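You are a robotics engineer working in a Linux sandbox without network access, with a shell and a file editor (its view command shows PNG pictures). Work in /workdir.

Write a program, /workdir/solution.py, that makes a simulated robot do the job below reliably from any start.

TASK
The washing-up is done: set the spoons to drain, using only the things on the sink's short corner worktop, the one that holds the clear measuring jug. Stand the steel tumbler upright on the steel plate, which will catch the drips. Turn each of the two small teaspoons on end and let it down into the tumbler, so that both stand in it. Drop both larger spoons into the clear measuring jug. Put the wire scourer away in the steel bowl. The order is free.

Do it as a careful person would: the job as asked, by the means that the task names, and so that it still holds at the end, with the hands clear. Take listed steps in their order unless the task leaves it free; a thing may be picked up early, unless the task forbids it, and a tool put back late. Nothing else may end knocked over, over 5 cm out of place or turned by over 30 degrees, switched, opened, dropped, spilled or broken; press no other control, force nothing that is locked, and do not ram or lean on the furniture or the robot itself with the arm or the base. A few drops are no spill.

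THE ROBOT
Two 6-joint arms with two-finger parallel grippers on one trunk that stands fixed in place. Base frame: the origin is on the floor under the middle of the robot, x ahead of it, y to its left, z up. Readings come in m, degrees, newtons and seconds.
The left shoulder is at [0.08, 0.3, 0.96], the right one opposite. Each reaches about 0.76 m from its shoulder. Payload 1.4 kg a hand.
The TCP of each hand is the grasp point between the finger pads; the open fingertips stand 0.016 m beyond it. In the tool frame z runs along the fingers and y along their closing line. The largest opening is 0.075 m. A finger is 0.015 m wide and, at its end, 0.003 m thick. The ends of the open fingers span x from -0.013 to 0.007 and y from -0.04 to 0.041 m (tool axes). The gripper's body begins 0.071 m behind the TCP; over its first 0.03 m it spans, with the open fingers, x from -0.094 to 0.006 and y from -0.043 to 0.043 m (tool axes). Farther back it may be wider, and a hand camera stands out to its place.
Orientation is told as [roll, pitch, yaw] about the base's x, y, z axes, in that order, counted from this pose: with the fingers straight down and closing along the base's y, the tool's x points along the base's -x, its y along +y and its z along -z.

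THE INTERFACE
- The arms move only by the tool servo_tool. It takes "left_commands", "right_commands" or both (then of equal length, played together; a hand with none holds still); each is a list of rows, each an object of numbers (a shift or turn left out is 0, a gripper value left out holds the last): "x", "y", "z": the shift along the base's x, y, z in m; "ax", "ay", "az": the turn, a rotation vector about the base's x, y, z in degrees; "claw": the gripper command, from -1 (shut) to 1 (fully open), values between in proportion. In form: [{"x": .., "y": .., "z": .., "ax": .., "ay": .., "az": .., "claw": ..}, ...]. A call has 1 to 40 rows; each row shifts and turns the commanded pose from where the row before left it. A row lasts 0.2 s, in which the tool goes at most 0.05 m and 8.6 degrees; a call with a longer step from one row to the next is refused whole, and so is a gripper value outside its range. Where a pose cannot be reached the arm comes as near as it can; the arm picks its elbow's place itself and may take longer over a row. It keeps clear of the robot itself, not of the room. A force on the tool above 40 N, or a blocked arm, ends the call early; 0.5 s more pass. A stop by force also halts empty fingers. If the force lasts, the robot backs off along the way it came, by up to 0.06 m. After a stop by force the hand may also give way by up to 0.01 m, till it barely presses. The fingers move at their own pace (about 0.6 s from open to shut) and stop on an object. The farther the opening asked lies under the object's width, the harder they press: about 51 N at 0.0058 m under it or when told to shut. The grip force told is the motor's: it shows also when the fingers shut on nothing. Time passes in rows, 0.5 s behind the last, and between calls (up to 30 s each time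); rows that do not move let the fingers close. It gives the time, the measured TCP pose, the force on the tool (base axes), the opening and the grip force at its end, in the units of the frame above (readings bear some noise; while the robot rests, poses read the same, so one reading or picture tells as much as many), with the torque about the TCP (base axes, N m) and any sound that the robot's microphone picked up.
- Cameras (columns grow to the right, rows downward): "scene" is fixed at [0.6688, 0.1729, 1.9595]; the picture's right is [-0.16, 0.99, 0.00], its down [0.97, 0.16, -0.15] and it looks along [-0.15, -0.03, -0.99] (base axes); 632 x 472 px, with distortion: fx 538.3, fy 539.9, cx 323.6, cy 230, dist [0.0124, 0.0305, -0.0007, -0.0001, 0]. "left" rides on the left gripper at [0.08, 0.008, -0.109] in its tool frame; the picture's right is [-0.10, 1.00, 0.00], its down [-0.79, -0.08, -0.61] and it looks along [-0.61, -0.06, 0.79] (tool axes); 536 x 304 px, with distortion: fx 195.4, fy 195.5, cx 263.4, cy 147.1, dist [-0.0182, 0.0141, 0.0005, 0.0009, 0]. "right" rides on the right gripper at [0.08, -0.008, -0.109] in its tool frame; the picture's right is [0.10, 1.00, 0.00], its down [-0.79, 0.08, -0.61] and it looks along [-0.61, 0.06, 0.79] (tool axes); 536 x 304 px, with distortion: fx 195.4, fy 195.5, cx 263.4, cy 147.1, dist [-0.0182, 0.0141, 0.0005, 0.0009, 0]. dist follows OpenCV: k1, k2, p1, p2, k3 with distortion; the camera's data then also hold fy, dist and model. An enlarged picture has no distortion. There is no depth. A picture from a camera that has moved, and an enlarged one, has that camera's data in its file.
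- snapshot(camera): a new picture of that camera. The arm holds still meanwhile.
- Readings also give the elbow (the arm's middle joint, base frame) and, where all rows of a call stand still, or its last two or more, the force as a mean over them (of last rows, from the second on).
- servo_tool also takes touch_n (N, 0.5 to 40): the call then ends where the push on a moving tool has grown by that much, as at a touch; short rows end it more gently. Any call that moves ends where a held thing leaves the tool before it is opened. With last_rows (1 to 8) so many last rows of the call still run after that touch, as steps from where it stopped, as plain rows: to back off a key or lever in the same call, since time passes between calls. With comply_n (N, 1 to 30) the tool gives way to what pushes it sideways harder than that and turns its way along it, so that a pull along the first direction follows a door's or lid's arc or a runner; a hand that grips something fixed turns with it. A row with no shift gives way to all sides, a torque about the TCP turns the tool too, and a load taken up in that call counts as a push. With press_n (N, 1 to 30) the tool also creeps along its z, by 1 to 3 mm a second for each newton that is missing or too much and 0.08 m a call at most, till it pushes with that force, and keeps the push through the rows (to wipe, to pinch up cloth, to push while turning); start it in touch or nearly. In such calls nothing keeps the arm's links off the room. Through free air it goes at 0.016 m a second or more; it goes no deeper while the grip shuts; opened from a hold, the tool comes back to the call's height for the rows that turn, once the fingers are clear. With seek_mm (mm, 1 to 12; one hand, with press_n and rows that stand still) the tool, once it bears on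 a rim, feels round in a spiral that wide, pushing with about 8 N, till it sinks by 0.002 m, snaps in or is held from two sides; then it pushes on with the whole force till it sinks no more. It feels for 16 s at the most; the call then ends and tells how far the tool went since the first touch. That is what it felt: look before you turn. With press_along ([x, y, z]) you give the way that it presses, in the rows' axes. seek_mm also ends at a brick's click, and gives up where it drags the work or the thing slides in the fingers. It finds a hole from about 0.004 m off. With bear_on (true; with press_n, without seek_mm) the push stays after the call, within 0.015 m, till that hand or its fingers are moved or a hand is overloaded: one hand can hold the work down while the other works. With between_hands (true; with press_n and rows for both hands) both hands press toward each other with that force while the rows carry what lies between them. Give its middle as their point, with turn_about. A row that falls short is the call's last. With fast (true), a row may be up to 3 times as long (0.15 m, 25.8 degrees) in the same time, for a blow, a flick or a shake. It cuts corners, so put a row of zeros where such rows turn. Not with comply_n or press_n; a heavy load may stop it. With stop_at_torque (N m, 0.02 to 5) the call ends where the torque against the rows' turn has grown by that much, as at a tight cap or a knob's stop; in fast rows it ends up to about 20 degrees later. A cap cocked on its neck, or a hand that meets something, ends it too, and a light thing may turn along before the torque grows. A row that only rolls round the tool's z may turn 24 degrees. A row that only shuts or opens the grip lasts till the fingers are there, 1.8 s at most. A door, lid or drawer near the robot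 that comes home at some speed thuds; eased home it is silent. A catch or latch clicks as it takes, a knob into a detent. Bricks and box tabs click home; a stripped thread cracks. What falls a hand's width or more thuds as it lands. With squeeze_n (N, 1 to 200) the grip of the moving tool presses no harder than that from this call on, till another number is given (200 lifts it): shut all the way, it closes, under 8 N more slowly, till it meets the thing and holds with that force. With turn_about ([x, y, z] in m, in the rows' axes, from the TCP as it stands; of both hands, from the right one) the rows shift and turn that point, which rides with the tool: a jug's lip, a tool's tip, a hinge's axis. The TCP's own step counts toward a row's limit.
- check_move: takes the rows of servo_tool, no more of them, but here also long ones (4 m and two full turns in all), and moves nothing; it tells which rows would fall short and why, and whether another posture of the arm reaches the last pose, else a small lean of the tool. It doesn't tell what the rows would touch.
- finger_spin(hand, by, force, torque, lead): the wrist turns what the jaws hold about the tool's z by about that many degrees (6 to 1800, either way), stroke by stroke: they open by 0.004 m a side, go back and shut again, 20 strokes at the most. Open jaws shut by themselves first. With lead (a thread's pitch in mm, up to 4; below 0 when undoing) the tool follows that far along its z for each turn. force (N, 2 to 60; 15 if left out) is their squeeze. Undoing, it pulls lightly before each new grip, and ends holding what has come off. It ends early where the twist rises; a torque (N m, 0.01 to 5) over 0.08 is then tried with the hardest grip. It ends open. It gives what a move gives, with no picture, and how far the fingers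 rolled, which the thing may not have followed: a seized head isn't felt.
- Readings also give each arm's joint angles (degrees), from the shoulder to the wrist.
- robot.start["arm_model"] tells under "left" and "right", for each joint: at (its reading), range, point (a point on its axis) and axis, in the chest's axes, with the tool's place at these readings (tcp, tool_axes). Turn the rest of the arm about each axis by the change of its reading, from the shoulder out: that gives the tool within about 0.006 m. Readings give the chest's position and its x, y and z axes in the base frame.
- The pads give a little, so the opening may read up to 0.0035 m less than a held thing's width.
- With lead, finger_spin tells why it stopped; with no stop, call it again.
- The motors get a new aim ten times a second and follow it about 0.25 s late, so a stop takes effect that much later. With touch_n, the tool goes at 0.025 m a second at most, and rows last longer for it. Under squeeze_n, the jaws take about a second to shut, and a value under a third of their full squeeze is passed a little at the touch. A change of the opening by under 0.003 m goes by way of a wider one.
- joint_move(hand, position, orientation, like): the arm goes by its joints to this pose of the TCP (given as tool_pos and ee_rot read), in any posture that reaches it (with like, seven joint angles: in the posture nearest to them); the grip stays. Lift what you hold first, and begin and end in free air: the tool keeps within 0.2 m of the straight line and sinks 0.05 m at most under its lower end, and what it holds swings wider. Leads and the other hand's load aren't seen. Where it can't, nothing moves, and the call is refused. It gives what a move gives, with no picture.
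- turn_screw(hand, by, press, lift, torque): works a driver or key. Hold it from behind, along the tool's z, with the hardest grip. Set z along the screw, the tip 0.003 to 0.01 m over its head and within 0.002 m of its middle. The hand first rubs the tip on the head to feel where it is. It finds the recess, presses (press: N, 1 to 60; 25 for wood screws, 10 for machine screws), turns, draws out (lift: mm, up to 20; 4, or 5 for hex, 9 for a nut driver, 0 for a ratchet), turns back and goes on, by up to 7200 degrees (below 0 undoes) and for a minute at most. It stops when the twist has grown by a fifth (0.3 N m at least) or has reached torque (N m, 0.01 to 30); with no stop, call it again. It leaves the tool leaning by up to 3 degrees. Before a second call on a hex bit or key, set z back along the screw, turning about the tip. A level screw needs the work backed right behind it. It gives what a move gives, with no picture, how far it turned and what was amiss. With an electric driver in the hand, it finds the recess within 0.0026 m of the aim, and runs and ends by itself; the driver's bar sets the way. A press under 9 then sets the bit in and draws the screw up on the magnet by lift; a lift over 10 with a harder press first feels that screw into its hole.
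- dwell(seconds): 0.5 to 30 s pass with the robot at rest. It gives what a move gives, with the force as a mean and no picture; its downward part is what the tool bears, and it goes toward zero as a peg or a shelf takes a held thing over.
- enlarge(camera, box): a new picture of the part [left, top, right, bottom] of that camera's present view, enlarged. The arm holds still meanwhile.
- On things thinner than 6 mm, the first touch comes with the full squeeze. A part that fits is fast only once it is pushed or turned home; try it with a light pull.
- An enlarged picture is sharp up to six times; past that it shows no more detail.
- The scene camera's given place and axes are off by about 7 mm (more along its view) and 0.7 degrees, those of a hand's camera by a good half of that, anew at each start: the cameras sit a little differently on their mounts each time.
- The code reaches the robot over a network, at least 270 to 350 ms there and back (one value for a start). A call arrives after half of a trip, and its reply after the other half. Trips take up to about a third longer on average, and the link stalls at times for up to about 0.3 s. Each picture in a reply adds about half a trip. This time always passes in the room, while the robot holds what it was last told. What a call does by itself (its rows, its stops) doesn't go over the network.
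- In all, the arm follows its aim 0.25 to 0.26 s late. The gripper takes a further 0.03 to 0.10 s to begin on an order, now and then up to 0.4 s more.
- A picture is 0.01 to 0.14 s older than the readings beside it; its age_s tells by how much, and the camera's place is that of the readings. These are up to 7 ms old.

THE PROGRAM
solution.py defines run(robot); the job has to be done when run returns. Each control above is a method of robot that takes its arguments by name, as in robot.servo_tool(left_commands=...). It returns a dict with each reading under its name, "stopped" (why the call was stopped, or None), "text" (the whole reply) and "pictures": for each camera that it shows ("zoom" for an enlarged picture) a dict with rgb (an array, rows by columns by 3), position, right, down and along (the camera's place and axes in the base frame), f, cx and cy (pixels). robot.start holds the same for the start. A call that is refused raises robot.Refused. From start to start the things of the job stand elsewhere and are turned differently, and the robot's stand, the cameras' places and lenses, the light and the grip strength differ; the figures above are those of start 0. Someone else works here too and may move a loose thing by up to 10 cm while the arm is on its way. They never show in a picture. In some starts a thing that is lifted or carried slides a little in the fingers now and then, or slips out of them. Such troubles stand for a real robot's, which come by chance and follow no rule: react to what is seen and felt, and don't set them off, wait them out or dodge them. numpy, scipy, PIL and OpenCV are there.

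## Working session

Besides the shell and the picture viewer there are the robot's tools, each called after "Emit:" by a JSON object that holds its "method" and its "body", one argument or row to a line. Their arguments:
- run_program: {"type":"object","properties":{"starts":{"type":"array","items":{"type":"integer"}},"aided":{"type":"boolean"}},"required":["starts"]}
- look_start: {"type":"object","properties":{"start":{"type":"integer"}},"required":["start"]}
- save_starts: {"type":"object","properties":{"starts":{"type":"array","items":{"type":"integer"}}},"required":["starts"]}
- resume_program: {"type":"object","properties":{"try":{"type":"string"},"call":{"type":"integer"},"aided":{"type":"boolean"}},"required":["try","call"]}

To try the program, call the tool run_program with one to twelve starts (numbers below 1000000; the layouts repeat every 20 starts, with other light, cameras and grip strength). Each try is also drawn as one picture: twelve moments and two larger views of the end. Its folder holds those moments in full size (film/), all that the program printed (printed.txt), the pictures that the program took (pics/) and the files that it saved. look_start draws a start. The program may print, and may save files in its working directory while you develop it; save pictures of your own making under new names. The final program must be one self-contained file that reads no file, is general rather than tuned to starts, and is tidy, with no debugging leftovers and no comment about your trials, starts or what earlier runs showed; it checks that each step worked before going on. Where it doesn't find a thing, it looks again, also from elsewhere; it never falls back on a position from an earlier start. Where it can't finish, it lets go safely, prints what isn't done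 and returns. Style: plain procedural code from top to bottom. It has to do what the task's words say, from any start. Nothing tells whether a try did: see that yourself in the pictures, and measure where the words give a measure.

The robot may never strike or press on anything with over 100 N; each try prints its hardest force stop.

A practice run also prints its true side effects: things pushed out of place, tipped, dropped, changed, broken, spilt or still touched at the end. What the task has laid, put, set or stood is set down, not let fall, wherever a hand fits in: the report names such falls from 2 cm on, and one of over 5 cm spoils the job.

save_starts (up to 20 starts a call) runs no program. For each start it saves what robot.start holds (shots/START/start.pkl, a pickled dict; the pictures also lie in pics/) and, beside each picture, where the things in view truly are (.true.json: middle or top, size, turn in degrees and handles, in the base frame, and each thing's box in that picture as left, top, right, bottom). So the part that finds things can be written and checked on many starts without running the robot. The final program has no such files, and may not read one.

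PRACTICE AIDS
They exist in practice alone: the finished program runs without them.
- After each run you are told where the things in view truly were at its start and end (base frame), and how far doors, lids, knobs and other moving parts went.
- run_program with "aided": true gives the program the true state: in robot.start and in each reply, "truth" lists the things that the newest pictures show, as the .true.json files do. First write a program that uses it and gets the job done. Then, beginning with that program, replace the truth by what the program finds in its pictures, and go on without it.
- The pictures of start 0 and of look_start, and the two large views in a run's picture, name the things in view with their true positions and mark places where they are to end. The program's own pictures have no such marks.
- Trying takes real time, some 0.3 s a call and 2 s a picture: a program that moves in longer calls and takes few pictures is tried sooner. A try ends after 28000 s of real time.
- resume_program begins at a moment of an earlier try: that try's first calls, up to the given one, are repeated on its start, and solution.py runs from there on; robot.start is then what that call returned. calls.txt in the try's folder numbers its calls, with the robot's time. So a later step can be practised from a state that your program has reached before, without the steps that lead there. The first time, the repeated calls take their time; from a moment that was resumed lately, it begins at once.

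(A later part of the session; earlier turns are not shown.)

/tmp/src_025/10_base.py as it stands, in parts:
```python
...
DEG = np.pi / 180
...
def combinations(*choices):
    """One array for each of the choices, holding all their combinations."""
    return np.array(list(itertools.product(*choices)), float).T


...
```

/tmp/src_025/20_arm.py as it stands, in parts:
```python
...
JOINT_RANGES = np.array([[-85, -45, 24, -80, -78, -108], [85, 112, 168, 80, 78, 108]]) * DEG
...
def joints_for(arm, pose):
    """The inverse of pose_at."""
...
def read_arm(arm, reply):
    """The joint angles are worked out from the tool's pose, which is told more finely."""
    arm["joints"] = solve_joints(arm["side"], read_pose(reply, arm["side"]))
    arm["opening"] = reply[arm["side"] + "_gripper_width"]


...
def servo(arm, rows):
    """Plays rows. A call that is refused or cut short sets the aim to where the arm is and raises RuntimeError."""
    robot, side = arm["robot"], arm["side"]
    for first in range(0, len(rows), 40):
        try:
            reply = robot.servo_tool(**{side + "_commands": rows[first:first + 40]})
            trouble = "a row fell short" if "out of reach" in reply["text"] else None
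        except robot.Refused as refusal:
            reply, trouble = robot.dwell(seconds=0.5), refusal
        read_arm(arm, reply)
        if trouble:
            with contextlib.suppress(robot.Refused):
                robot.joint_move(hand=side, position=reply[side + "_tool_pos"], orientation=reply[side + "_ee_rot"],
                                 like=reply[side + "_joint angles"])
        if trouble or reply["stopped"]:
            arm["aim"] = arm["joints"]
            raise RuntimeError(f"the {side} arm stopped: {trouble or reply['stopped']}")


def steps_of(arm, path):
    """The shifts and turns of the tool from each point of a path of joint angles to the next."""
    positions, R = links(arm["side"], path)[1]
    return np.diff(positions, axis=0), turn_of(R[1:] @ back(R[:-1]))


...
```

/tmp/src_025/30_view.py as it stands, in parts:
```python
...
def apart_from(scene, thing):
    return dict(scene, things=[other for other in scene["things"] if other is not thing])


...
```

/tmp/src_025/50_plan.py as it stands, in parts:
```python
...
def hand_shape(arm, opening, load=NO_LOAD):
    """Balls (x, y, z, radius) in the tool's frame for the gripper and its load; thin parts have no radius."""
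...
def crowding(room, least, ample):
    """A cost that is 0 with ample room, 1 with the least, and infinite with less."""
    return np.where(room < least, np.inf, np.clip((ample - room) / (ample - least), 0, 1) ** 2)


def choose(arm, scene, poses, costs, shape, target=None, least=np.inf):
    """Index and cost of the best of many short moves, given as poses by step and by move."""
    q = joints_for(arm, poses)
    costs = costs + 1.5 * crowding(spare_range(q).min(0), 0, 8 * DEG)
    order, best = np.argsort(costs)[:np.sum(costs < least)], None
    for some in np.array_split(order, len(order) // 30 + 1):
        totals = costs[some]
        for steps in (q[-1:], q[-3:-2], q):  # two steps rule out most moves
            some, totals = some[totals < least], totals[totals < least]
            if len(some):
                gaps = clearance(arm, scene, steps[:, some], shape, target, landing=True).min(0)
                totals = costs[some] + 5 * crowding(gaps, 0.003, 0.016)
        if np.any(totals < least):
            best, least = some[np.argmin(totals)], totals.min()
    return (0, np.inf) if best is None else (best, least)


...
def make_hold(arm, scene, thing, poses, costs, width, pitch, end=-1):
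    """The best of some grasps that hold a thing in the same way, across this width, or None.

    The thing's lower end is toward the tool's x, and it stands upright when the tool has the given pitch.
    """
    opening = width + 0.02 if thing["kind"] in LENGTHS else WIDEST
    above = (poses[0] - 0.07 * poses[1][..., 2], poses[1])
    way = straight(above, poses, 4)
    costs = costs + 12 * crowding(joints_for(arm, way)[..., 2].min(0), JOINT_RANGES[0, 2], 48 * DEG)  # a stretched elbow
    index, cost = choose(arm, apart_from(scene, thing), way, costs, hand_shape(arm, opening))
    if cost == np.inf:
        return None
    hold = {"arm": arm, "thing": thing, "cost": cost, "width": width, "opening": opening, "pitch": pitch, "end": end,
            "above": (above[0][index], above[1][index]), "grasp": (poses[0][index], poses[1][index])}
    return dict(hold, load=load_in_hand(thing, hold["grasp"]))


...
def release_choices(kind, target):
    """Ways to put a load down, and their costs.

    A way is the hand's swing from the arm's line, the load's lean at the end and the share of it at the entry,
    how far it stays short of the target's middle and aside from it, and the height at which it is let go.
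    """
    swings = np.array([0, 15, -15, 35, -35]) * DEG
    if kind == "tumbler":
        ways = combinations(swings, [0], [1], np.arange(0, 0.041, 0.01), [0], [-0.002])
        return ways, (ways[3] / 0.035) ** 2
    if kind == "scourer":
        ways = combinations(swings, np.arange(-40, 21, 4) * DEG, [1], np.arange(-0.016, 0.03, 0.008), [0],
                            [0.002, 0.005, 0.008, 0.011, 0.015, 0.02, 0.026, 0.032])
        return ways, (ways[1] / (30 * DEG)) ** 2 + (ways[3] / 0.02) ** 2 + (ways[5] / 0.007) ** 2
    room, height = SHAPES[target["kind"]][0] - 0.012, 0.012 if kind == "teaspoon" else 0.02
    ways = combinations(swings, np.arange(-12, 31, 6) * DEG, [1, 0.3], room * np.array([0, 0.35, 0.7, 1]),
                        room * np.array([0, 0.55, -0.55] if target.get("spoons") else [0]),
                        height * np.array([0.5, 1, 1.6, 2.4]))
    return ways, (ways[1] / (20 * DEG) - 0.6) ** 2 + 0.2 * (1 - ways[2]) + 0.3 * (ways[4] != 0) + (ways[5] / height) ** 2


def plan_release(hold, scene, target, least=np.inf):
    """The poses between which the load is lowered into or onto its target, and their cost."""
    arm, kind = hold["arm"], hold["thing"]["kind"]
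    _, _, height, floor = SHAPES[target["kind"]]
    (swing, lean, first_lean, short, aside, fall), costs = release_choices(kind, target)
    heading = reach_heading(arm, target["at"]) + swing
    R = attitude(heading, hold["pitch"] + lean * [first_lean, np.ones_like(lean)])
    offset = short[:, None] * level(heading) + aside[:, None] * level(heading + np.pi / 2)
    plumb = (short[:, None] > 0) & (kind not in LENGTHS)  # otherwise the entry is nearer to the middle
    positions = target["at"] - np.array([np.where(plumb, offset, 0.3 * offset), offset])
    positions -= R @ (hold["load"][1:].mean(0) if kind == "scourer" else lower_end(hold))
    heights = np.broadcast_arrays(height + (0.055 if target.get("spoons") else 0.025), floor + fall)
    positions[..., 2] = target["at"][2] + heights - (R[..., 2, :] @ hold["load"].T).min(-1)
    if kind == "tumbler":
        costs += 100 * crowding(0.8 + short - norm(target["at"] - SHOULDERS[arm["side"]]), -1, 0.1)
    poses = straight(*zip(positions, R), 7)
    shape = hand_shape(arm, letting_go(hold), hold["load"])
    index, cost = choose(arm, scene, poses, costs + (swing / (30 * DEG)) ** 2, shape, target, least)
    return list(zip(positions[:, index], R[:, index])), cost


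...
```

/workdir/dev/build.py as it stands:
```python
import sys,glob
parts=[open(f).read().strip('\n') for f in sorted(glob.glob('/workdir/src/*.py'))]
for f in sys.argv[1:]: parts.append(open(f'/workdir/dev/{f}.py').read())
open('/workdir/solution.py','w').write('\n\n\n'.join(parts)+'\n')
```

```bash
cd /workdir && python3 - <<'EOF'
s=open('src/20_arm.py').read()
old=s[s.index('            trouble = "a row fell short" if'):s.index('def steps_of')]
new='''            trouble = reply["stopped"] or ("a row fell short" if "out of reach" in reply["text"] else None)
        except robot.Refused as refusal:
            reply, trouble = robot.dwell(seconds=0.5), refusal
        read_arm(arm, reply)
        if trouble:
            arm["aim"] = arm["joints"]
            with contextlib.suppress(robot.Refused):
                read_arm(arm, robot.joint_move(hand=side, position=reply[side + "_tool_pos"],
                                               orientation=reply[side + "_ee_rot"], like=reply[side + "_joint angles"]))
            raise RuntimeError(f"the {side} arm stopped: {trouble}")


'''
s=s.replace(old,new)
open('src/20_arm.py','w').write(s)

s=open('src/50_plan.py').read()
s=s.replace('''def choose(arm, scene, poses, costs, shape, target=None, least=np.inf):
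''','''def stretch(arm, poses, ample):
    """A cost for moves with a nearly straight elbow, at which the joints' friction reads as a great force."""
    return crowding(joints_for(arm, poses)[..., 2].min(0), JOINT_RANGES[0, 2], ample * DEG)


def choose(arm, scene, poses, costs, shape, target=None, least=np.inf):
''')
s=s.replace('''    costs = costs + 12 * crowding(joints_for(arm, way)[..., 2].min(0), JOINT_RANGES[0, 2], 48 * DEG)  # a stretched elbow
    index, cost = choose(arm, apart_from(scene, thing), way, costs, hand_shape(arm, opening))
''','''    index, cost = choose(arm, apart_from(scene, thing), way, costs + 12 * stretch(arm, way, 48), hand_shape(arm, opening))
''')
s=s.replace('''    A way is the hand's swing from the arm's line, the load's lean at the end and the share of it at the entry,
    how far it stays short of the target's middle and aside from it, and the height at which it is let go.
''','''    A way is the hand's swing from the arm's line, the load's lean at the end and what it lacks of that at the entry,
    how far it stays short of the target's middle and aside from it, and the height at which it is let go.
''')
s=s.replace('''        ways = combinations(swings, [0], [1], np.arange(0, 0.041, 0.01), [0], [-0.002])''','''        ways = combinations(swings, [0], [0], np.arange(0, 0.041, 0.01), [0], [-0.002])''')
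s=s.replace('''        ways = combinations(swings, np.arange(-40, 21, 4) * DEG, [1], np.arange(-0.016, 0.03, 0.008), [0],
                            [0.002, 0.005, 0.008, 0.011, 0.015, 0.02, 0.026, 0.032])
        return ways, (ways[1] / (30 * DEG)) ** 2 + (ways[3] / 0.02) ** 2 + (ways[5] / 0.007) ** 2
''','''        ways = combinations(swings, np.arange(-40, 21, 4) * DEG, [0, 12 * DEG], np.arange(-0.016, 0.03, 0.008), [0],
                            [0.002, 0.005, 0.008, 0.011, 0.015, 0.02, 0.026, 0.032])
        return ways, (ways[1] / (30 * DEG)) ** 2 + ways[2] + (ways[3] / 0.02) ** 2 + (ways[5] / 0.007) ** 2
''')
s=s.replace('''np.arange(-12, 31, 6) * DEG, [1, 0.3], room''','''np.arange(-12, 31, 6) * DEG, [0, 0.7], room''')
s=s.replace('''    return ways, (ways[1] / (20 * DEG) - 0.6) ** 2 + 0.2 * (1 - ways[2]) + 0.3 * (ways[4] != 0) + (ways[5] / height) ** 2
''','''    costs = (ways[1] / (20 * DEG) - 0.6) ** 2 + 0.2 * ways[2] + 0.3 * (ways[4] != 0) + (ways[5] / height) ** 2
    ways[2] *= ways[1]
    return ways, costs
''')
s=s.replace('''(swing, lean, first_lean, short, aside, fall), costs''','''(swing, lean, lacks, short, aside, fall), costs''')
s=s.replace('''hold["pitch"] + lean * [first_lean, np.ones_like(lean)])''','''hold["pitch"] + np.array([lean - lacks, lean]))''')
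s=s.replace('''    index, cost = choose(arm, scene, poses, costs + (swing / (30 * DEG)) ** 2, shape, target, least)
''','''    costs += (swing / (30 * DEG)) ** 2 + 6 * stretch(arm, (positions, R), 42)
    index, cost = choose(arm, scene, poses, costs, shape, target, least)
''')
open('src/50_plan.py','w').write(s)
EOF
diff /tmp/src_025/50_plan.py src/50_plan.py; export OMP_NUM_THREADS=1 OPENBLAS_NUM_THREADS=1
(SAG=5 python3 dev/t_plan.py 0 1 2 3 4 5 6 7 8 9 > /tmp/plan_d0.txt &  SAG=5 python3 dev/t_plan.py 10 11 12 13 14 15 16 17 18 19 > /tmp/plan_d1.txt; wait)
cat > /tmp/cmp_plan.py <<'EOF'
import sys
A=[l.rstrip().split(' | ') for f in (0,1) for l in open(f'/tmp/plan_{sys.argv[1]}{f}.txt')]
B=[l.rstrip().split(' | ') for f in (0,1) for l in open(f'/tmp/plan_{sys.argv[2]}{f}.txt')]
import re
for a,b in zip(A,B):
    n=a[0].split()[0]
    for x,y in zip(a,b):
        cl=lambda s:re.sub(r'^\d+ | \d+s$','',s)
        key=lambda s:re.sub(r'c[\d./]+','',cl(s)).replace('-0','0')
        if key(x)!=key(y): print(n,cl(x),'  ->  ',cl(y))
    print('      time',a[-1].split()[-1],b[-1].split()[-1]) if len(sys.argv)>3 else 0
EOF
python3 /tmp/cmp_plan.py c d; awk '{printf "%s ", $NF}' /tmp/plan_c?.txt; echo; awk '{printf "%s ", $NF}' /tmp/plan_d?.txt
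```

```text
72a73,77
> def stretch(arm, poses, ample):
>     """A cost for moves with a nearly straight elbow, at which the joints' friction reads as a great force."""
>     return crowding(joints_for(arm, poses)[..., 2].min(0), JOINT_RANGES[0, 2], ample * DEG)
> 
> 
148,149c153
<     costs = costs + 12 * crowding(joints_for(arm, way)[..., 2].min(0), JOINT_RANGES[0, 2], 48 * DEG)  # a stretched elbow
<     index, cost = choose(arm, apart_from(scene, thing), way, costs, hand_shape(arm, opening))
---
>     index, cost = choose(arm, apart_from(scene, thing), way, costs + 12 * stretch(arm, way, 48), hand_shape(arm, opening))
217c221
<     A way is the hand's swing from the arm's line, the load's lean at the end and the share of it at the entry,
---
>     A way is the hand's swing from the arm's line, the load's lean at the end and what it lacks of that at the entry,
222c226
<         ways = combinations(swings, [0], [1], np.arange(0, 0.041, 0.01), [0], [-0.002])
---
>         ways = combinations(swings, [0], [0], np.arange(0, 0.041, 0.01), [0], [-0.002])
225c229
<         ways = combinations(swings, np.arange(-40, 21, 4) * DEG, [1], np.arange(-0.016, 0.03, 0.008), [0],
---
>         ways = combinations(swings, np.arange(-40, 21, 4) * DEG, [0, 12 * DEG], np.arange(-0.016, 0.03, 0.008), [0],
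227c231
<         return ways, (ways[1] / (30 * DEG)) ** 2 + (ways[3] / 0.02) ** 2 + (ways[5] / 0.007) ** 2
---
>         return ways, (ways[1] / (30 * DEG)) ** 2 + ways[2] + (ways[3] / 0.02) ** 2 + (ways[5] / 0.007) ** 2
229c233
<     ways = combinations(swings, np.arange(-12, 31, 6) * DEG, [1, 0.3], room * np.array([0, 0.35, 0.7, 1]),
---
>     ways = combinations(swings, np.arange(-12, 31, 6) * DEG, [0, 0.7], room * np.array([0, 0.35, 0.7, 1]),
232c236,238
<     return ways, (ways[1] / (20 * DEG) - 0.6) ** 2 + 0.2 * (1 - ways[2]) + 0.3 * (ways[4] != 0) + (ways[5] / height) ** 2
---
>     costs = (ways[1] / (20 * DEG) - 0.6) ** 2 + 0.2 * ways[2] + 0.3 * (ways[4] != 0) + (ways[5] / height) ** 2
>     ways[2] *= ways[1]
>     return ways, costs
239c245
<     (swing, lean, first_lean, short, aside, fall), costs = release_choices(kind, target)
---
>     (swing, lean, lacks, short, aside, fall), costs = release_choices(kind, target)
241c247
<     R = attitude(heading, hold["pitch"] + lean * [first_lean, np.ones_like(lean)])
---
>     R = attitude(heading, hold["pitch"] + np.array([lean - lacks, lean]))
252c258,259
<     index, cost = choose(arm, scene, poses, costs + (swing / (30 * DEG)) ** 2, shape, target, least)
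---
>     costs += (swing / (30 * DEG)) ** 2 + 6 * stretch(arm, (positions, R), 42)
>     index, cost = choose(arm, scene, poses, costs, shape, target, least)
0 sco r c1.0/5.5 b60 o23,-0 L-24 p36>36 f8 E36>39   ->   sco r c1.0/5.9 b50 o12,-0 L-12 p26>38 f8 E64>39
1 sco l c0.0/1.5 b60 o9,0 L-4 p56>56 f5 E34>48   ->   sco l c0.0/1.4 b50 o6,0 L8 p46>58 f5 E65>40
1 tum l c1.0/1.0 b30 o0,0 L-0 p30>30 f-2 E37>46 s2   ->   tum l c1.0/1.1 b30 o-10,-0 L-0 p30>30 f-2 E46>53 s10
1 tea l c1.1/1.7 b0 e1 l10 g0 o-12,0 L12 p12>12 f6 E57>74   ->   tea l c1.1/1.7 b0 e1 l10 g0 o-12,0 L12 p12>12 f6 E62>79
1 tea l c0.5/0.8 b0 e-1 l12 g0 o-12,0 L12 p12>12 f6 E41>72   ->   tea l c0.5/0.8 b0 e-1 l12 g0 o-12,0 L12 p12>12 f6 E49>76
2 sco l c0.0/1.9 b60 o10,-0 L-8 p52>52 f5 E33>47   ->   sco l c0.0/1.8 b70 o13,-0 L-16 p42>54 f5 E65>39
2 spo l c0.9/1.4 b-20 e-1 l16 g0 o-13,0 L6 p-18>-14 f10 E33>54   ->   spo l c0.9/1.6 b-20 e-1 l16 g0 o-25,-0 L-0 p-20>-20 f10 E43>69
2 spo l c1.4/3.1 b-20 e-1 l16 g5 o-25,-20 L-0 p-20>-20 f10 E33>69   ->   spo l c1.4/3.9 b-20 e-1 l16 g5 o-0,-20 L-6 p-26>-26 f10 E46>61
2 tea l c0.7/0.9 b0 e-1 l12 g0 o0,0 L12 p12>12 f6 E91>103   ->   tea l c0.7/0.9 b0 e-1 l12 g0 o-6,0 L12 p12>12 f6 E92>105
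3 sco l c0.0/1.5 b60 o9,-0 L-4 p56>56 f5 E33>47   ->   sco l c0.0/1.5 b70 o13,0 L-16 p54>54 f5 E42>53
3 tum l c1.0/2.4 b25 o-40,-0 L-0 p25>25 f-2 E35>43 s40   ->   tum l c1.5/2.7 b20 o-30,0 L0 p20>20 f-2 E40>46 s30
3 spo l c0.3/1.5 b0 e1 l13 g0 o-13,0 L12 p4>12 f20 E35>50   ->   spo l c0.3/1.7 b0 e1 l13 g0 o-25,0 L12 p4>12 f20 E39>58
3 spo l c0.3/3.3 b0 e1 l13 g0 o-36,-0 L6 p2>6 f20 E37>77   ->   spo l c0.7/3.5 b-10 e1 l14 g0 o-35,-9 L12 p-6>2 f20 E45>70
3 tea l c0.7/2.7 b-10 e1 l9 g0 o-12,0 L18 p8>8 f12 E49>66   ->   tea l c0.7/2.7 b-10 e1 l9 g0 o-12,0 L18 p8>8 f12 E41>61
3 tea l c0.6/0.9 b-10 e-1 l12 g0 o-12,0 L12 p2>2 f6 E49>71   ->   tea l c0.6/0.9 b-10 e-1 l12 g0 o-12,0 L12 p2>2 f6 E41>67
4 sco r c1.0/5.5 b60 o23,-0 L-24 p36>36 f8 E32>35   ->   sco r c1.0/6.1 b50 o21,-0 L-16 p34>34 f11 E41>42
4 tum l c1.1/1.4 b25 o-10,-0 L-0 p25>25 f-2 E30>40 s10   ->   tum l c1.1/1.5 b25 o-20,0 L-0 p25>25 f-2 E41>48 s20
4 tea l c0.6/1.0 b10 e-1 l11 g0 o-12,0 L6 p16>16 f6 E34>63   ->   tea l c0.6/1.0 b10 e-1 l11 g0 o-12,0 L6 p16>16 f6 E43>68
4 tea l c1.1/1.8 b0 e1 l10 g0 o-12,0 L12 p4>12 f6 E59>64   ->   tea l c1.1/1.8 b0 e1 l10 g0 o-12,0 L12 p4>12 f6 E64>69
5 sco l c0.0/4.8 b60 o23,-0 L-24 p36>36 f8 E28>32   ->   sco r c1.0/5.1 b60 o14,0 L-20 p28>40 f8 E65>41
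5 spo l c0.5/1.8 b0 e-1 l16 g0 o-19,26 L12 p4>12 f10 E38>67   ->   spo l c0.6/1.8 b-10 e-1 l16 g0 o-19,26 L6 p-4>-4 f10 E50>86
6 sco r c1.0/6.6 b60 o24,0 L-28 p32>32 f11 E33>34   ->   sco r c1.0/7.3 b60 o16,0 L-28 p20>32 f11 E65>42
6 tum l c3.7/4.0 b25 o-20,-0 L-0 p25>25 f-2 E35>43 s20   ->   tum l c3.7/4.4 b25 o-30,0 L-0 p25>25 f-2 E44>51 s30
6 tea l c1.7/2.3 b10 e1 l10 g0 o-6,0 L12 p14>22 f6 E52>48   ->   tea l c1.7/2.3 b10 e1 l10 g0 o-6,0 L12 p14>22 f6 E57>55
6 tea l c0.6/0.9 b-10 e-1 l12 g0 o-12,0 L12 p2>2 f6 E49>71   ->   tea l c0.6/0.9 b-10 e-1 l12 g0 o-12,0 L12 p2>2 f6 E55>76
7 sco l c0.0/2.8 b60 o21,-0 L-16 p44>44 f5 E34>40   ->   sco l c0.0/3.0 b60 o21,-0 L-16 p32>44 f5 E68>40
7 spo l c0.6/1.0 b-10 e-1 l16 g0 o0,0 L12 p-6>2 f10 E34>42   ->   spo l c0.6/1.0 b-10 e-1 l16 g0 o-25,-0 L12 p-6>2 f10 E41>60
7 spo l c0.6/2.0 b-10 e-1 l16 g0 o-19,-26 L-0 p-10>-10 f10 E35>74   ->   spo l c0.9/2.2 b-20 e-1 l16 g0 o-19,-26 L6 p-18>-14 f10 E43>67
7 tea l c0.5/0.8 b0 e-1 l12 g0 o-12,-0 L12 p12>12 f6 E96>110   ->   tea l c0.5/0.8 b0 e-1 l12 g0 o-6,-0 L12 p12>12 f6 E95>109
8 sco r c1.0/9.0 b60 o17,0 L-32 p28>28 f15 E30>35   ->   sco r c1.0/9.4 b50 o6,0 L-20 p18>30 f15 E58>37
8 tum l c0.5/1.8 b25 o-40,-0 L-0 p25>25 f-2 E35>44 s40   ->   tum l c1.2/2.1 b20 o-30,-0 L0 p20>20 f-2 E41>47 s30
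8 tea l c0.6/0.9 b-10 e-1 l12 g0 o-6,0 L12 p2>2 f6 E55>69   ->   tea l c0.6/0.9 b-10 e-1 l12 g0 o-12,-0 L12 p2>2 f6 E50>67
8 tea l c0.6/0.9 b-10 e-1 l12 g0 o-12,-0 L12 p2>2 f6 E49>72   ->   tea l c0.6/0.9 b-10 e-1 l12 g0 o-12,-0 L12 p2>2 f6 E42>67
9 sco l c0.0/7.5 b50 o14,0 L-20 p30>30 f11 E26>34   ->   sco l c0.0/7.9 b60 o8,-0 L-28 p20>32 f11 E58>36
10 sco r c1.0/3.6 b70 o23,0 L-24 p46>46 f5 E36>43   ->   sco r c1.0/3.6 b60 o12,0 L-12 p36>48 f8 E66>42
10 spo l c0.6/1.0 b-10 e-1 l16 g0 o-25,-0 L6 p-4>-4 f10 E31>73   ->   spo l c0.6/1.0 b-10 e-1 l16 g0 o-25,-0 L12 p-6>2 f10 E43>61
10 spo l c0.7/3.5 b-10 e1 l14 g0 o-35,-9 L12 p-6>2 f20 E35>65   ->   spo l c0.1/3.6 b-10 e1 l12 g0 o-36,-0 L18 p-5>8 f32 E41>58
11 sco l c0.0/6.4 b50 o22,0 L-20 p30>30 f11 E31>30   ->   sco l c0.0/6.9 b50 o14,0 L-20 p18>30 f11 E63>40
11 tea l c1.5/1.8 b-10 e-1 l12 g0 o0,0 L18 p8>8 f6 E52>67   ->   tea l c1.5/1.8 b-10 e-1 l12 g0 o-12,0 L18 p8>8 f6 E54>73
12 spo l c0.6/1.0 b-10 e-1 l16 g0 o-25,-0 L12 p-6>2 f10 E37>57   ->   spo l c0.6/1.1 b-10 e-1 l16 g0 o-25,0 L6 p-8>-4 f10 E44>70
12 spo l c0.1/3.6 b-10 e1 l12 g0 o-36,-0 L18 p-5>8 f32 E34>53   ->   spo l c0.6/3.7 b-20 e1 l14 g0 o-36,-0 L18 p-15>-2 f20 E44>60
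13 sco l c0.0/0.6 b60 o6,0 L8 p68>68 f2 E39>54   ->   sco l c0.0/0.6 b70 o9,-0 L-4 p66>66 f2 E47>59
13 spo l c0.0/3.5 b0 e1 l12 g0 o-36,-0 L18 p5>18 f32 E35>55   ->   spo l c0.7/3.5 b-10 e1 l14 g0 o-35,9 L12 p-6>2 f20 E51>74
14 sco l c0.0/2.8 b60 o21,-0 L-16 p44>44 f5 E37>43   ->   sco l c0.0/3.0 b70 o15,-0 L-24 p34>46 f8 E66>42
14 tum l c2.4/3.1 b25 o-30,0 L-0 p25>25 f-2 E36>44 s30   ->   tum l c2.4/3.7 b25 o-40,0 L-0 p25>25 f-2 E45>52 s40
14 spo l c0.6/0.9 b-10 e-1 l16 g0 o-25,0 L12 p2>2 f10 E70>99   ->   spo l c0.6/0.9 b-10 e-1 l16 g0 o-13,0 L12 p2>2 f10 E68>95
14 tea l c1.1/1.7 b0 e1 l10 g0 o-12,-0 L12 p12>12 f6 E45>66   ->   tea l c1.1/1.7 b0 e1 l10 g0 o-12,-0 L12 p12>12 f6 E52>71
14 tea l c0.5/0.8 b0 e-1 l12 g0 o-12,-0 L6 p6>6 f6 E51>75   ->   tea l c0.5/0.8 b0 e-1 l12 g0 o-12,-0 L6 p6>6 f6 E57>79
15 sco l c0.0/0.6 b70 o9,-0 L-4 p66>66 f2 E38>53   ->   sco l c0.0/0.8 b80 o13,-0 L-16 p64>64 f2 E45>58
15 tea l c0.5/0.8 b0 e-1 l12 g0 o0,0 L12 p12>12 f6 E51>68   ->   tea l c0.5/0.8 b0 e-1 l12 g0 o-6,0 L12 p12>12 f6 E52>71
16 sco r c1.0/5.2 b50 o20,-0 L-12 p38>38 f8 E35>38   ->   sco r c1.0/5.3 b60 o14,-0 L-20 p28>40 f8 E64>38
16 tea l c0.5/0.8 b0 e-1 l12 g0 o-12,0 L12 p12>12 f6 E85>100   ->   tea l c0.5/0.8 b0 e-1 l12 g0 o0,0 L12 p12>12 f6 E84>96
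17 sco r c1.0/3.2 b70 o14,0 L-20 p50>50 f5 E29>44   ->   sco r c1.0/3.2 b70 o14,0 L-20 p38>50 f5 E67>44
17 tum l c0.2/0.6 b25 o-20,0 L-0 p25>25 f-2 E35>44 s20   ->   tum l c0.2/1.0 b25 o-30,-0 L-0 p25>25 f-2 E45>51 s30
17 spo l c0.9/1.6 b-20 e-1 l16 g0 o-24,7 L12 p-16>-8 f10 E37>54   ->   spo l c0.9/1.7 b-20 e-1 l16 g0 o-24,7 L6 p-18>-14 f10 E43>64
17 tea l c0.7/2.7 b-10 e1 l9 g0 o-12,-0 L18 p8>8 f12 E41>66   ->   tea l c0.7/2.7 b-10 e1 l9 g0 o-12,-0 L18 p8>8 f12 E49>71
18 sco r c1.0/2.8 b60 o10,0 L-8 p52>52 f5 E32>46   ->   sco r c1.0/3.0 b70 o13,0 L-16 p42>54 f5 E64>38
18 spo l c0.9/1.6 b-20 e-1 l16 g0 o-25,-0 L-0 p-20>-20 f10 E35>65   ->   spo l c0.9/2.1 b-20 e-1 l16 g0 o-13,0 L-6 p-26>-26 f10 E49>63
18 spo l c0.9/3.5 b-20 e-1 l16 g0 o0,-20 L-6 p-26>-26 f10 E38>56   ->   spo l c0.9/3.5 b-20 e-1 l16 g0 o-13,20 L-6 p-26>-26 f10 E42>63
19 sco l c0.0/7.6 b60 o17,0 L-32 p28>28 f11 E30>36   ->   sco l c0.0/8.3 b50 o6,0 L-20 p18>30 f15 E59>37
17s 19s 13s 17s 20s 14s 13s 13s 18s 13s 16s 21s 15s 18s 19s 16s 15s 17s 12s 19s 
25s 22s 17s 18s 19s 17s 15s 18s 20s 18s 21s 24s 18s 22s 19s 17s 16s 19s 15s 23s 
```

```bash
cd /workdir && sed -i 's/\[0, 12 \* DEG\], np.arange(-0.016/[0, 5 * DEG], np.arange(-0.016/' src/50_plan.py && export OMP_NUM_THREADS=1 OPENBLAS_NUM_THREADS=1
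(SAG=5 python3 dev/t_plan.py 0 1 2 3 4 5 6 7 8 9 > /tmp/plan_d0.txt &  SAG=5 python3 dev/t_plan.py 10 11 12 13 14 15 16 17 18 19 > /tmp/plan_d1.txt; wait)
python3 /tmp/cmp_plan.py c d | grep sco;  awk '{printf "%s ", $NF}' /tmp/plan_d?.txt
```

```text
0 sco r c1.0/5.5 b60 o23,-0 L-24 p36>36 f8 E36>39   ->   sco r c1.0/5.8 b50 o12,-0 L-12 p33>38 f8 E48>39
1 sco l c0.0/1.5 b60 o9,0 L-4 p56>56 f5 E34>48   ->   sco l c0.0/1.3 b50 o6,0 L8 p53>58 f5 E47>40
2 sco l c0.0/1.9 b60 o10,-0 L-8 p52>52 f5 E33>47   ->   sco l c0.0/1.7 b70 o13,-0 L-16 p49>54 f5 E46>39
3 sco l c0.0/1.5 b60 o9,-0 L-4 p56>56 f5 E33>47   ->   sco l c0.0/1.3 b50 o6,-0 L8 p53>58 f5 E46>40
4 sco r c1.0/5.5 b60 o23,-0 L-24 p36>36 f8 E32>35   ->   sco r c1.0/6.0 b60 o15,-0 L-24 p31>36 f8 E52>43
5 sco l c0.0/4.8 b60 o23,-0 L-24 p36>36 f8 E28>32   ->   sco r c1.0/5.0 b60 o14,0 L-20 p35>40 f8 E49>41
6 sco r c1.0/6.6 b60 o24,0 L-28 p32>32 f11 E33>34   ->   sco r c1.0/7.1 b60 o16,0 L-28 p27>32 f11 E51>42
7 sco l c0.0/2.8 b60 o21,-0 L-16 p44>44 f5 E34>40   ->   sco l c0.0/2.9 b60 o21,-0 L-16 p39>44 f5 E52>40
8 sco r c1.0/9.0 b60 o17,0 L-32 p28>28 f15 E30>35   ->   sco r c1.0/9.2 b50 o6,0 L-20 p25>30 f15 E44>37
9 sco l c0.0/7.5 b50 o14,0 L-20 p30>30 f11 E26>34   ->   sco l c0.0/7.7 b60 o8,-0 L-28 p27>32 f11 E42>36
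10 sco r c1.0/3.6 b70 o23,0 L-24 p46>46 f5 E36>43   ->   sco r c1.0/3.5 b60 o12,0 L-12 p43>48 f8 E50>42
11 sco l c0.0/6.4 b50 o22,0 L-20 p30>30 f11 E31>30   ->   sco l c0.0/6.8 b50 o14,0 L-20 p25>30 f11 E50>40
12 sco l c0.0/0.8 b50 o4,-0 L12 p62>62 f2 E40>53   ->   sco l c0.0/0.8 b70 o9,-0 L-4 p61>66 f2 E44>40
13 sco l c0.0/0.6 b60 o6,0 L8 p68>68 f2 E39>54   ->   sco l c0.0/0.6 b80 o2,0 L-8 p67>72 f2 E45>46
14 sco l c0.0/2.8 b60 o21,-0 L-16 p44>44 f5 E37>43   ->   sco l c0.0/2.8 b70 o15,-0 L-24 p41>46 f8 E50>42
15 sco l c0.0/0.6 b70 o9,-0 L-4 p66>66 f2 E38>53   ->   sco l c0.0/0.7 b60 o6,-0 L8 p63>68 f2 E50>46
16 sco r c1.0/5.2 b50 o20,-0 L-12 p38>38 f8 E35>38   ->   sco r c1.0/5.2 b60 o14,-0 L-20 p35>40 f8 E47>38
17 sco r c1.0/3.2 b70 o14,0 L-20 p50>50 f5 E29>44   ->   sco r c1.0/3.1 b70 o14,0 L-20 p45>50 f5 E50>44
18 sco r c1.0/2.8 b60 o10,0 L-8 p52>52 f5 E32>46   ->   sco r c1.0/2.8 b70 o13,0 L-16 p49>54 f5 E45>38
19 sco l c0.0/7.6 b60 o17,0 L-32 p28>28 f11 E30>36   ->   sco l c0.0/8.2 b50 o6,0 L-20 p25>30 f15 E44>37
21s 18s 12s 18s 21s 14s 16s 17s 21s 15s 19s 19s 14s 18s 19s 14s 17s 20s 13s 19s 
```

```bash
cd /workdir && python3 - <<'EOF'
s=open('src/50_plan.py').read()
s=s.replace("def stretch(arm, poses, ample):","def stretch(arm, poses):").replace("JOINT_RANGES[0, 2], ample * DEG)","JOINT_RANGES[0, 2], 48 * DEG)")
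s=s.replace("12 * stretch(arm, way, 48)","12 * stretch(arm, way)").replace("6 * stretch(arm, (positions, R), 42)","4 * stretch(arm, (positions, R))")
open('src/50_plan.py','w').write(s)
EOF
export OMP_NUM_THREADS=1 OPENBLAS_NUM_THREADS=1
(SAG=5 python3 dev/t_plan.py 0 1 2 3 4 5 6 7 8 9 > /tmp/plan_e0.txt &  SAG=5 python3 dev/t_plan.py 10 11 12 13 14 15 16 17 18 19 > /tmp/plan_e1.txt; wait)
python3 /tmp/cmp_plan.py c e | sort -k2,2 -s | grep -v " tea ";  awk '{printf "%s ", $NF}' /tmp/plan_e?.txt
```

```text
0 sco r c1.0/5.5 b60 o23,-0 L-24 p36>36 f8 E36>39   ->   sco r c1.0/6.1 b60 o15,0 L-24 p31>36 f8 E53>46
1 sco l c0.0/1.5 b60 o9,0 L-4 p56>56 f5 E34>48   ->   sco l c0.0/1.5 b60 o9,0 L-4 p51>56 f5 E53>48
2 sco l c0.0/1.9 b60 o10,-0 L-8 p52>52 f5 E33>47   ->   sco l c0.0/2.0 b60 o10,-0 L-8 p47>52 f5 E52>47
3 sco l c0.0/1.5 b60 o9,-0 L-4 p56>56 f5 E33>47   ->   sco l c0.0/1.5 b70 o13,0 L-16 p49>54 f5 E57>53
4 sco r c1.0/5.5 b60 o23,-0 L-24 p36>36 f8 E32>35   ->   sco r c1.0/6.2 b60 o15,-0 L-24 p31>36 f8 E52>43
5 sco l c0.0/4.8 b60 o23,-0 L-24 p36>36 f8 E28>32   ->   sco l c0.0/5.3 b60 o15,-0 L-24 p31>36 f8 E50>41
6 sco r c1.0/6.6 b60 o24,0 L-28 p32>32 f11 E33>34   ->   sco r c1.0/7.4 b60 o16,0 L-28 p27>32 f8 E51>43
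7 sco l c0.0/2.8 b60 o21,-0 L-16 p44>44 f5 E34>40   ->   sco l c0.0/3.1 b60 o13,-0 L-16 p39>44 f8 E53>47
8 sco r c1.0/9.0 b60 o17,0 L-32 p28>28 f15 E30>35   ->   sco r c1.0/9.6 b50 o6,0 L-20 p25>30 f15 E44>37
9 sco l c0.0/7.5 b50 o14,0 L-20 p30>30 f11 E26>34   ->   sco l c0.0/8.1 b60 o8,-0 L-28 p27>32 f11 E42>36
10 sco r c1.0/3.6 b70 o23,0 L-24 p46>46 f5 E36>43   ->   sco r c1.0/3.7 b60 o12,0 L-12 p43>48 f5 E50>43
11 sco l c0.0/6.4 b50 o22,0 L-20 p30>30 f11 E31>30   ->   sco l c0.0/7.2 b50 o14,0 L-20 p25>30 f11 E50>40
12 sco l c0.0/0.8 b50 o4,-0 L12 p62>62 f2 E40>53   ->   sco l c0.0/0.9 b60 o7,0 L4 p59>64 f2 E51>48
13 sco l c0.0/0.6 b60 o6,0 L8 p68>68 f2 E39>54   ->   sco l c0.0/0.6 b60 o-4,-0 L12 p67>72 f2 E45>46
14 sco l c0.0/2.8 b60 o21,-0 L-16 p44>44 f5 E37>43   ->   sco l c0.0/3.0 b60 o21,-0 L-16 p39>44 f5 E54>43
15 sco l c0.0/0.6 b70 o9,-0 L-4 p66>66 f2 E38>53   ->   sco l c0.0/0.7 b60 o6,-0 L8 p63>68 f2 E50>46
16 sco r c1.0/5.2 b50 o20,-0 L-12 p38>38 f8 E35>38   ->   sco r c1.0/5.6 b60 o14,-0 L-20 p35>40 f8 E47>38
17 sco r c1.0/3.2 b70 o14,0 L-20 p50>50 f5 E29>44   ->   sco r c1.0/3.2 b70 o14,0 L-20 p45>50 f5 E50>44
18 sco r c1.0/2.8 b60 o10,0 L-8 p52>52 f5 E32>46   ->   sco r c1.0/3.0 b60 o10,0 L-8 p47>52 f5 E52>46
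19 sco l c0.0/7.6 b60 o17,0 L-32 p28>28 f11 E30>36   ->   sco l c0.0/8.6 b60 o17,0 L-32 p23>28 f11 E47>36
2 spo l c0.9/1.4 b-20 e-1 l16 g0 o-13,0 L6 p-18>-14 f10 E33>54   ->   spo l c0.9/1.7 b-20 e-1 l16 g0 o-25,-0 L-0 p-20>-20 f10 E43>69
2 spo l c1.4/3.1 b-20 e-1 l16 g5 o-25,-20 L-0 p-20>-20 f10 E33>69   ->   spo l c1.4/3.9 b-20 e-1 l16 g5 o-0,-20 L-6 p-26>-26 f10 E46>61
3 spo l c0.3/1.5 b0 e1 l13 g0 o-13,0 L12 p4>12 f20 E35>50   ->   spo l c0.7/2.0 b-10 e1 l14 g0 o-13,0 L18 p-5>8 f20 E49>47
3 spo l c0.3/3.3 b0 e1 l13 g0 o-36,-0 L6 p2>6 f20 E37>77   ->   spo l c0.7/3.6 b-10 e1 l14 g0 o-35,-9 L12 p-6>2 f20 E45>70
5 spo l c0.5/1.8 b0 e-1 l16 g0 o-19,26 L12 p4>12 f10 E38>67   ->   spo l c0.6/1.8 b-10 e-1 l16 g0 o-19,26 L6 p-4>-4 f10 E50>86
7 spo l c0.6/1.0 b-10 e-1 l16 g0 o0,0 L12 p-6>2 f10 E34>42   ->   spo l c0.6/1.1 b-10 e-1 l16 g0 o-25,-0 L6 p-8>-4 f10 E48>72
7 spo l c0.6/2.0 b-10 e-1 l16 g0 o-19,-26 L-0 p-10>-10 f10 E35>74   ->   spo l c0.9/2.3 b-20 e-1 l16 g0 o-19,-26 L-0 p-20>-20 f10 E48>73
10 spo l c0.6/1.0 b-10 e-1 l16 g0 o-25,-0 L6 p-4>-4 f10 E31>73   ->   spo l c0.6/1.1 b-10 e-1 l16 g0 o-25,-0 L6 p-8>-4 f10 E50>73
10 spo l c0.7/3.5 b-10 e1 l14 g0 o-35,-9 L12 p-6>2 f20 E35>65   ->   spo l c0.6/3.7 b-20 e1 l14 g0 o-36,-0 L18 p-15>-2 f20 E49>64
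12 spo l c0.6/1.0 b-10 e-1 l16 g0 o-25,-0 L12 p-6>2 f10 E37>57   ->   spo l c0.6/1.2 b-10 e-1 l16 g0 o-25,0 L6 p-8>-4 f10 E44>70
12 spo l c0.1/3.6 b-10 e1 l12 g0 o-36,-0 L18 p-5>8 f32 E34>53   ->   spo l c0.6/3.8 b-20 e1 l14 g0 o-36,-0 L18 p-15>-2 f20 E44>60
13 spo l c0.0/3.5 b0 e1 l12 g0 o-36,-0 L18 p5>18 f32 E35>55   ->   spo l c0.7/3.5 b-10 e1 l14 g0 o-35,9 L12 p-6>2 f20 E51>74
14 spo l c0.6/0.9 b-10 e-1 l16 g0 o-25,0 L12 p2>2 f10 E70>99   ->   spo l c0.6/0.9 b-10 e-1 l16 g0 o-13,0 L12 p2>2 f10 E68>95
16 spo l c0.9/2.1 b-20 e-1 l16 g0 o-19,26 L12 p-8>-8 f10 E44>80   ->   spo l c0.9/2.1 b-20 e-1 l16 g0 o-19,26 L6 p-14>-14 f10 E61>87
17 spo l c0.9/1.6 b-20 e-1 l16 g0 o-24,7 L12 p-16>-8 f10 E37>54   ->   spo l c0.9/1.8 b-20 e-1 l16 g0 o-24,7 L-0 p-20>-20 f10 E48>71
18 spo l c0.9/1.6 b-20 e-1 l16 g0 o-25,-0 L-0 p-20>-20 f10 E35>65   ->   spo l c0.9/2.1 b-20 e-1 l16 g0 o-13,0 L-6 p-26>-26 f10 E49>63
18 spo l c0.9/3.5 b-20 e-1 l16 g0 o0,-20 L-6 p-26>-26 f10 E38>56   ->   spo l c0.9/3.7 b-20 e-1 l16 g0 o-13,20 L-6 p-26>-26 f10 E42>63
1 tum l c1.0/1.0 b30 o0,0 L-0 p30>30 f-2 E37>46 s2   ->   tum l c1.0/1.1 b30 o-10,-0 L-0 p30>30 f-2 E46>53 s10
3 tum l c1.0/2.4 b25 o-40,-0 L-0 p25>25 f-2 E35>43 s40   ->   tum l c1.5/3.0 b20 o-30,0 L0 p20>20 f-2 E40>46 s30
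4 tum l c1.1/1.4 b25 o-10,-0 L-0 p25>25 f-2 E30>40 s10   ->   tum l c1.3/1.6 b20 o-10,-0 L0 p20>20 f-2 E46>51 s10
6 tum l c3.7/4.0 b25 o-20,-0 L-0 p25>25 f-2 E35>43 s20   ->   tum l c3.7/4.5 b25 o-30,0 L-0 p25>25 f-2 E44>51 s30
8 tum l c0.5/1.8 b25 o-40,-0 L-0 p25>25 f-2 E35>44 s40   ->   tum l c1.2/2.4 b20 o-30,-0 L0 p20>20 f-2 E41>47 s30
9 tum l c0.0/0.4 b25 o-20,-0 L-0 p25>25 f-2 E38>46 s20   ->   tum l c0.0/0.7 b25 o-30,-0 L-0 p25>25 f-2 E47>53 s30
10 tum l c0.0/0.0 b35 o0,0 L0 p35>35 f-2 E44>51 s2   ->   tum l c0.0/0.0 b30 o0,0 L-0 p30>30 f-2 E53>60 s2
14 tum l c2.4/3.1 b25 o-30,0 L-0 p25>25 f-2 E36>44 s30   ->   tum l c2.4/3.7 b25 o-40,0 L-0 p25>25 f-2 E45>52 s40
15 tum l c0.1/0.1 b30 o-10,-0 L-0 p30>30 f-2 E40>48 s10   ->   tum l c0.1/0.4 b30 o-20,0 L-0 p30>30 f-2 E48>55 s20
17 tum l c0.2/0.6 b25 o-20,0 L-0 p25>25 f-2 E35>44 s20   ->   tum l c0.2/1.1 b25 o-30,-0 L-0 p25>25 f-2 E45>51 s30
20s 19s 13s 17s 17s 14s 16s 16s 18s 16s 17s 19s 16s 18s 16s 14s 15s 19s 11s 20s 
```

```bash
cd /workdir && python3 dev/build.py wrap e6 && awk 'length>122' src/*.py
```

```text
(no output)
```

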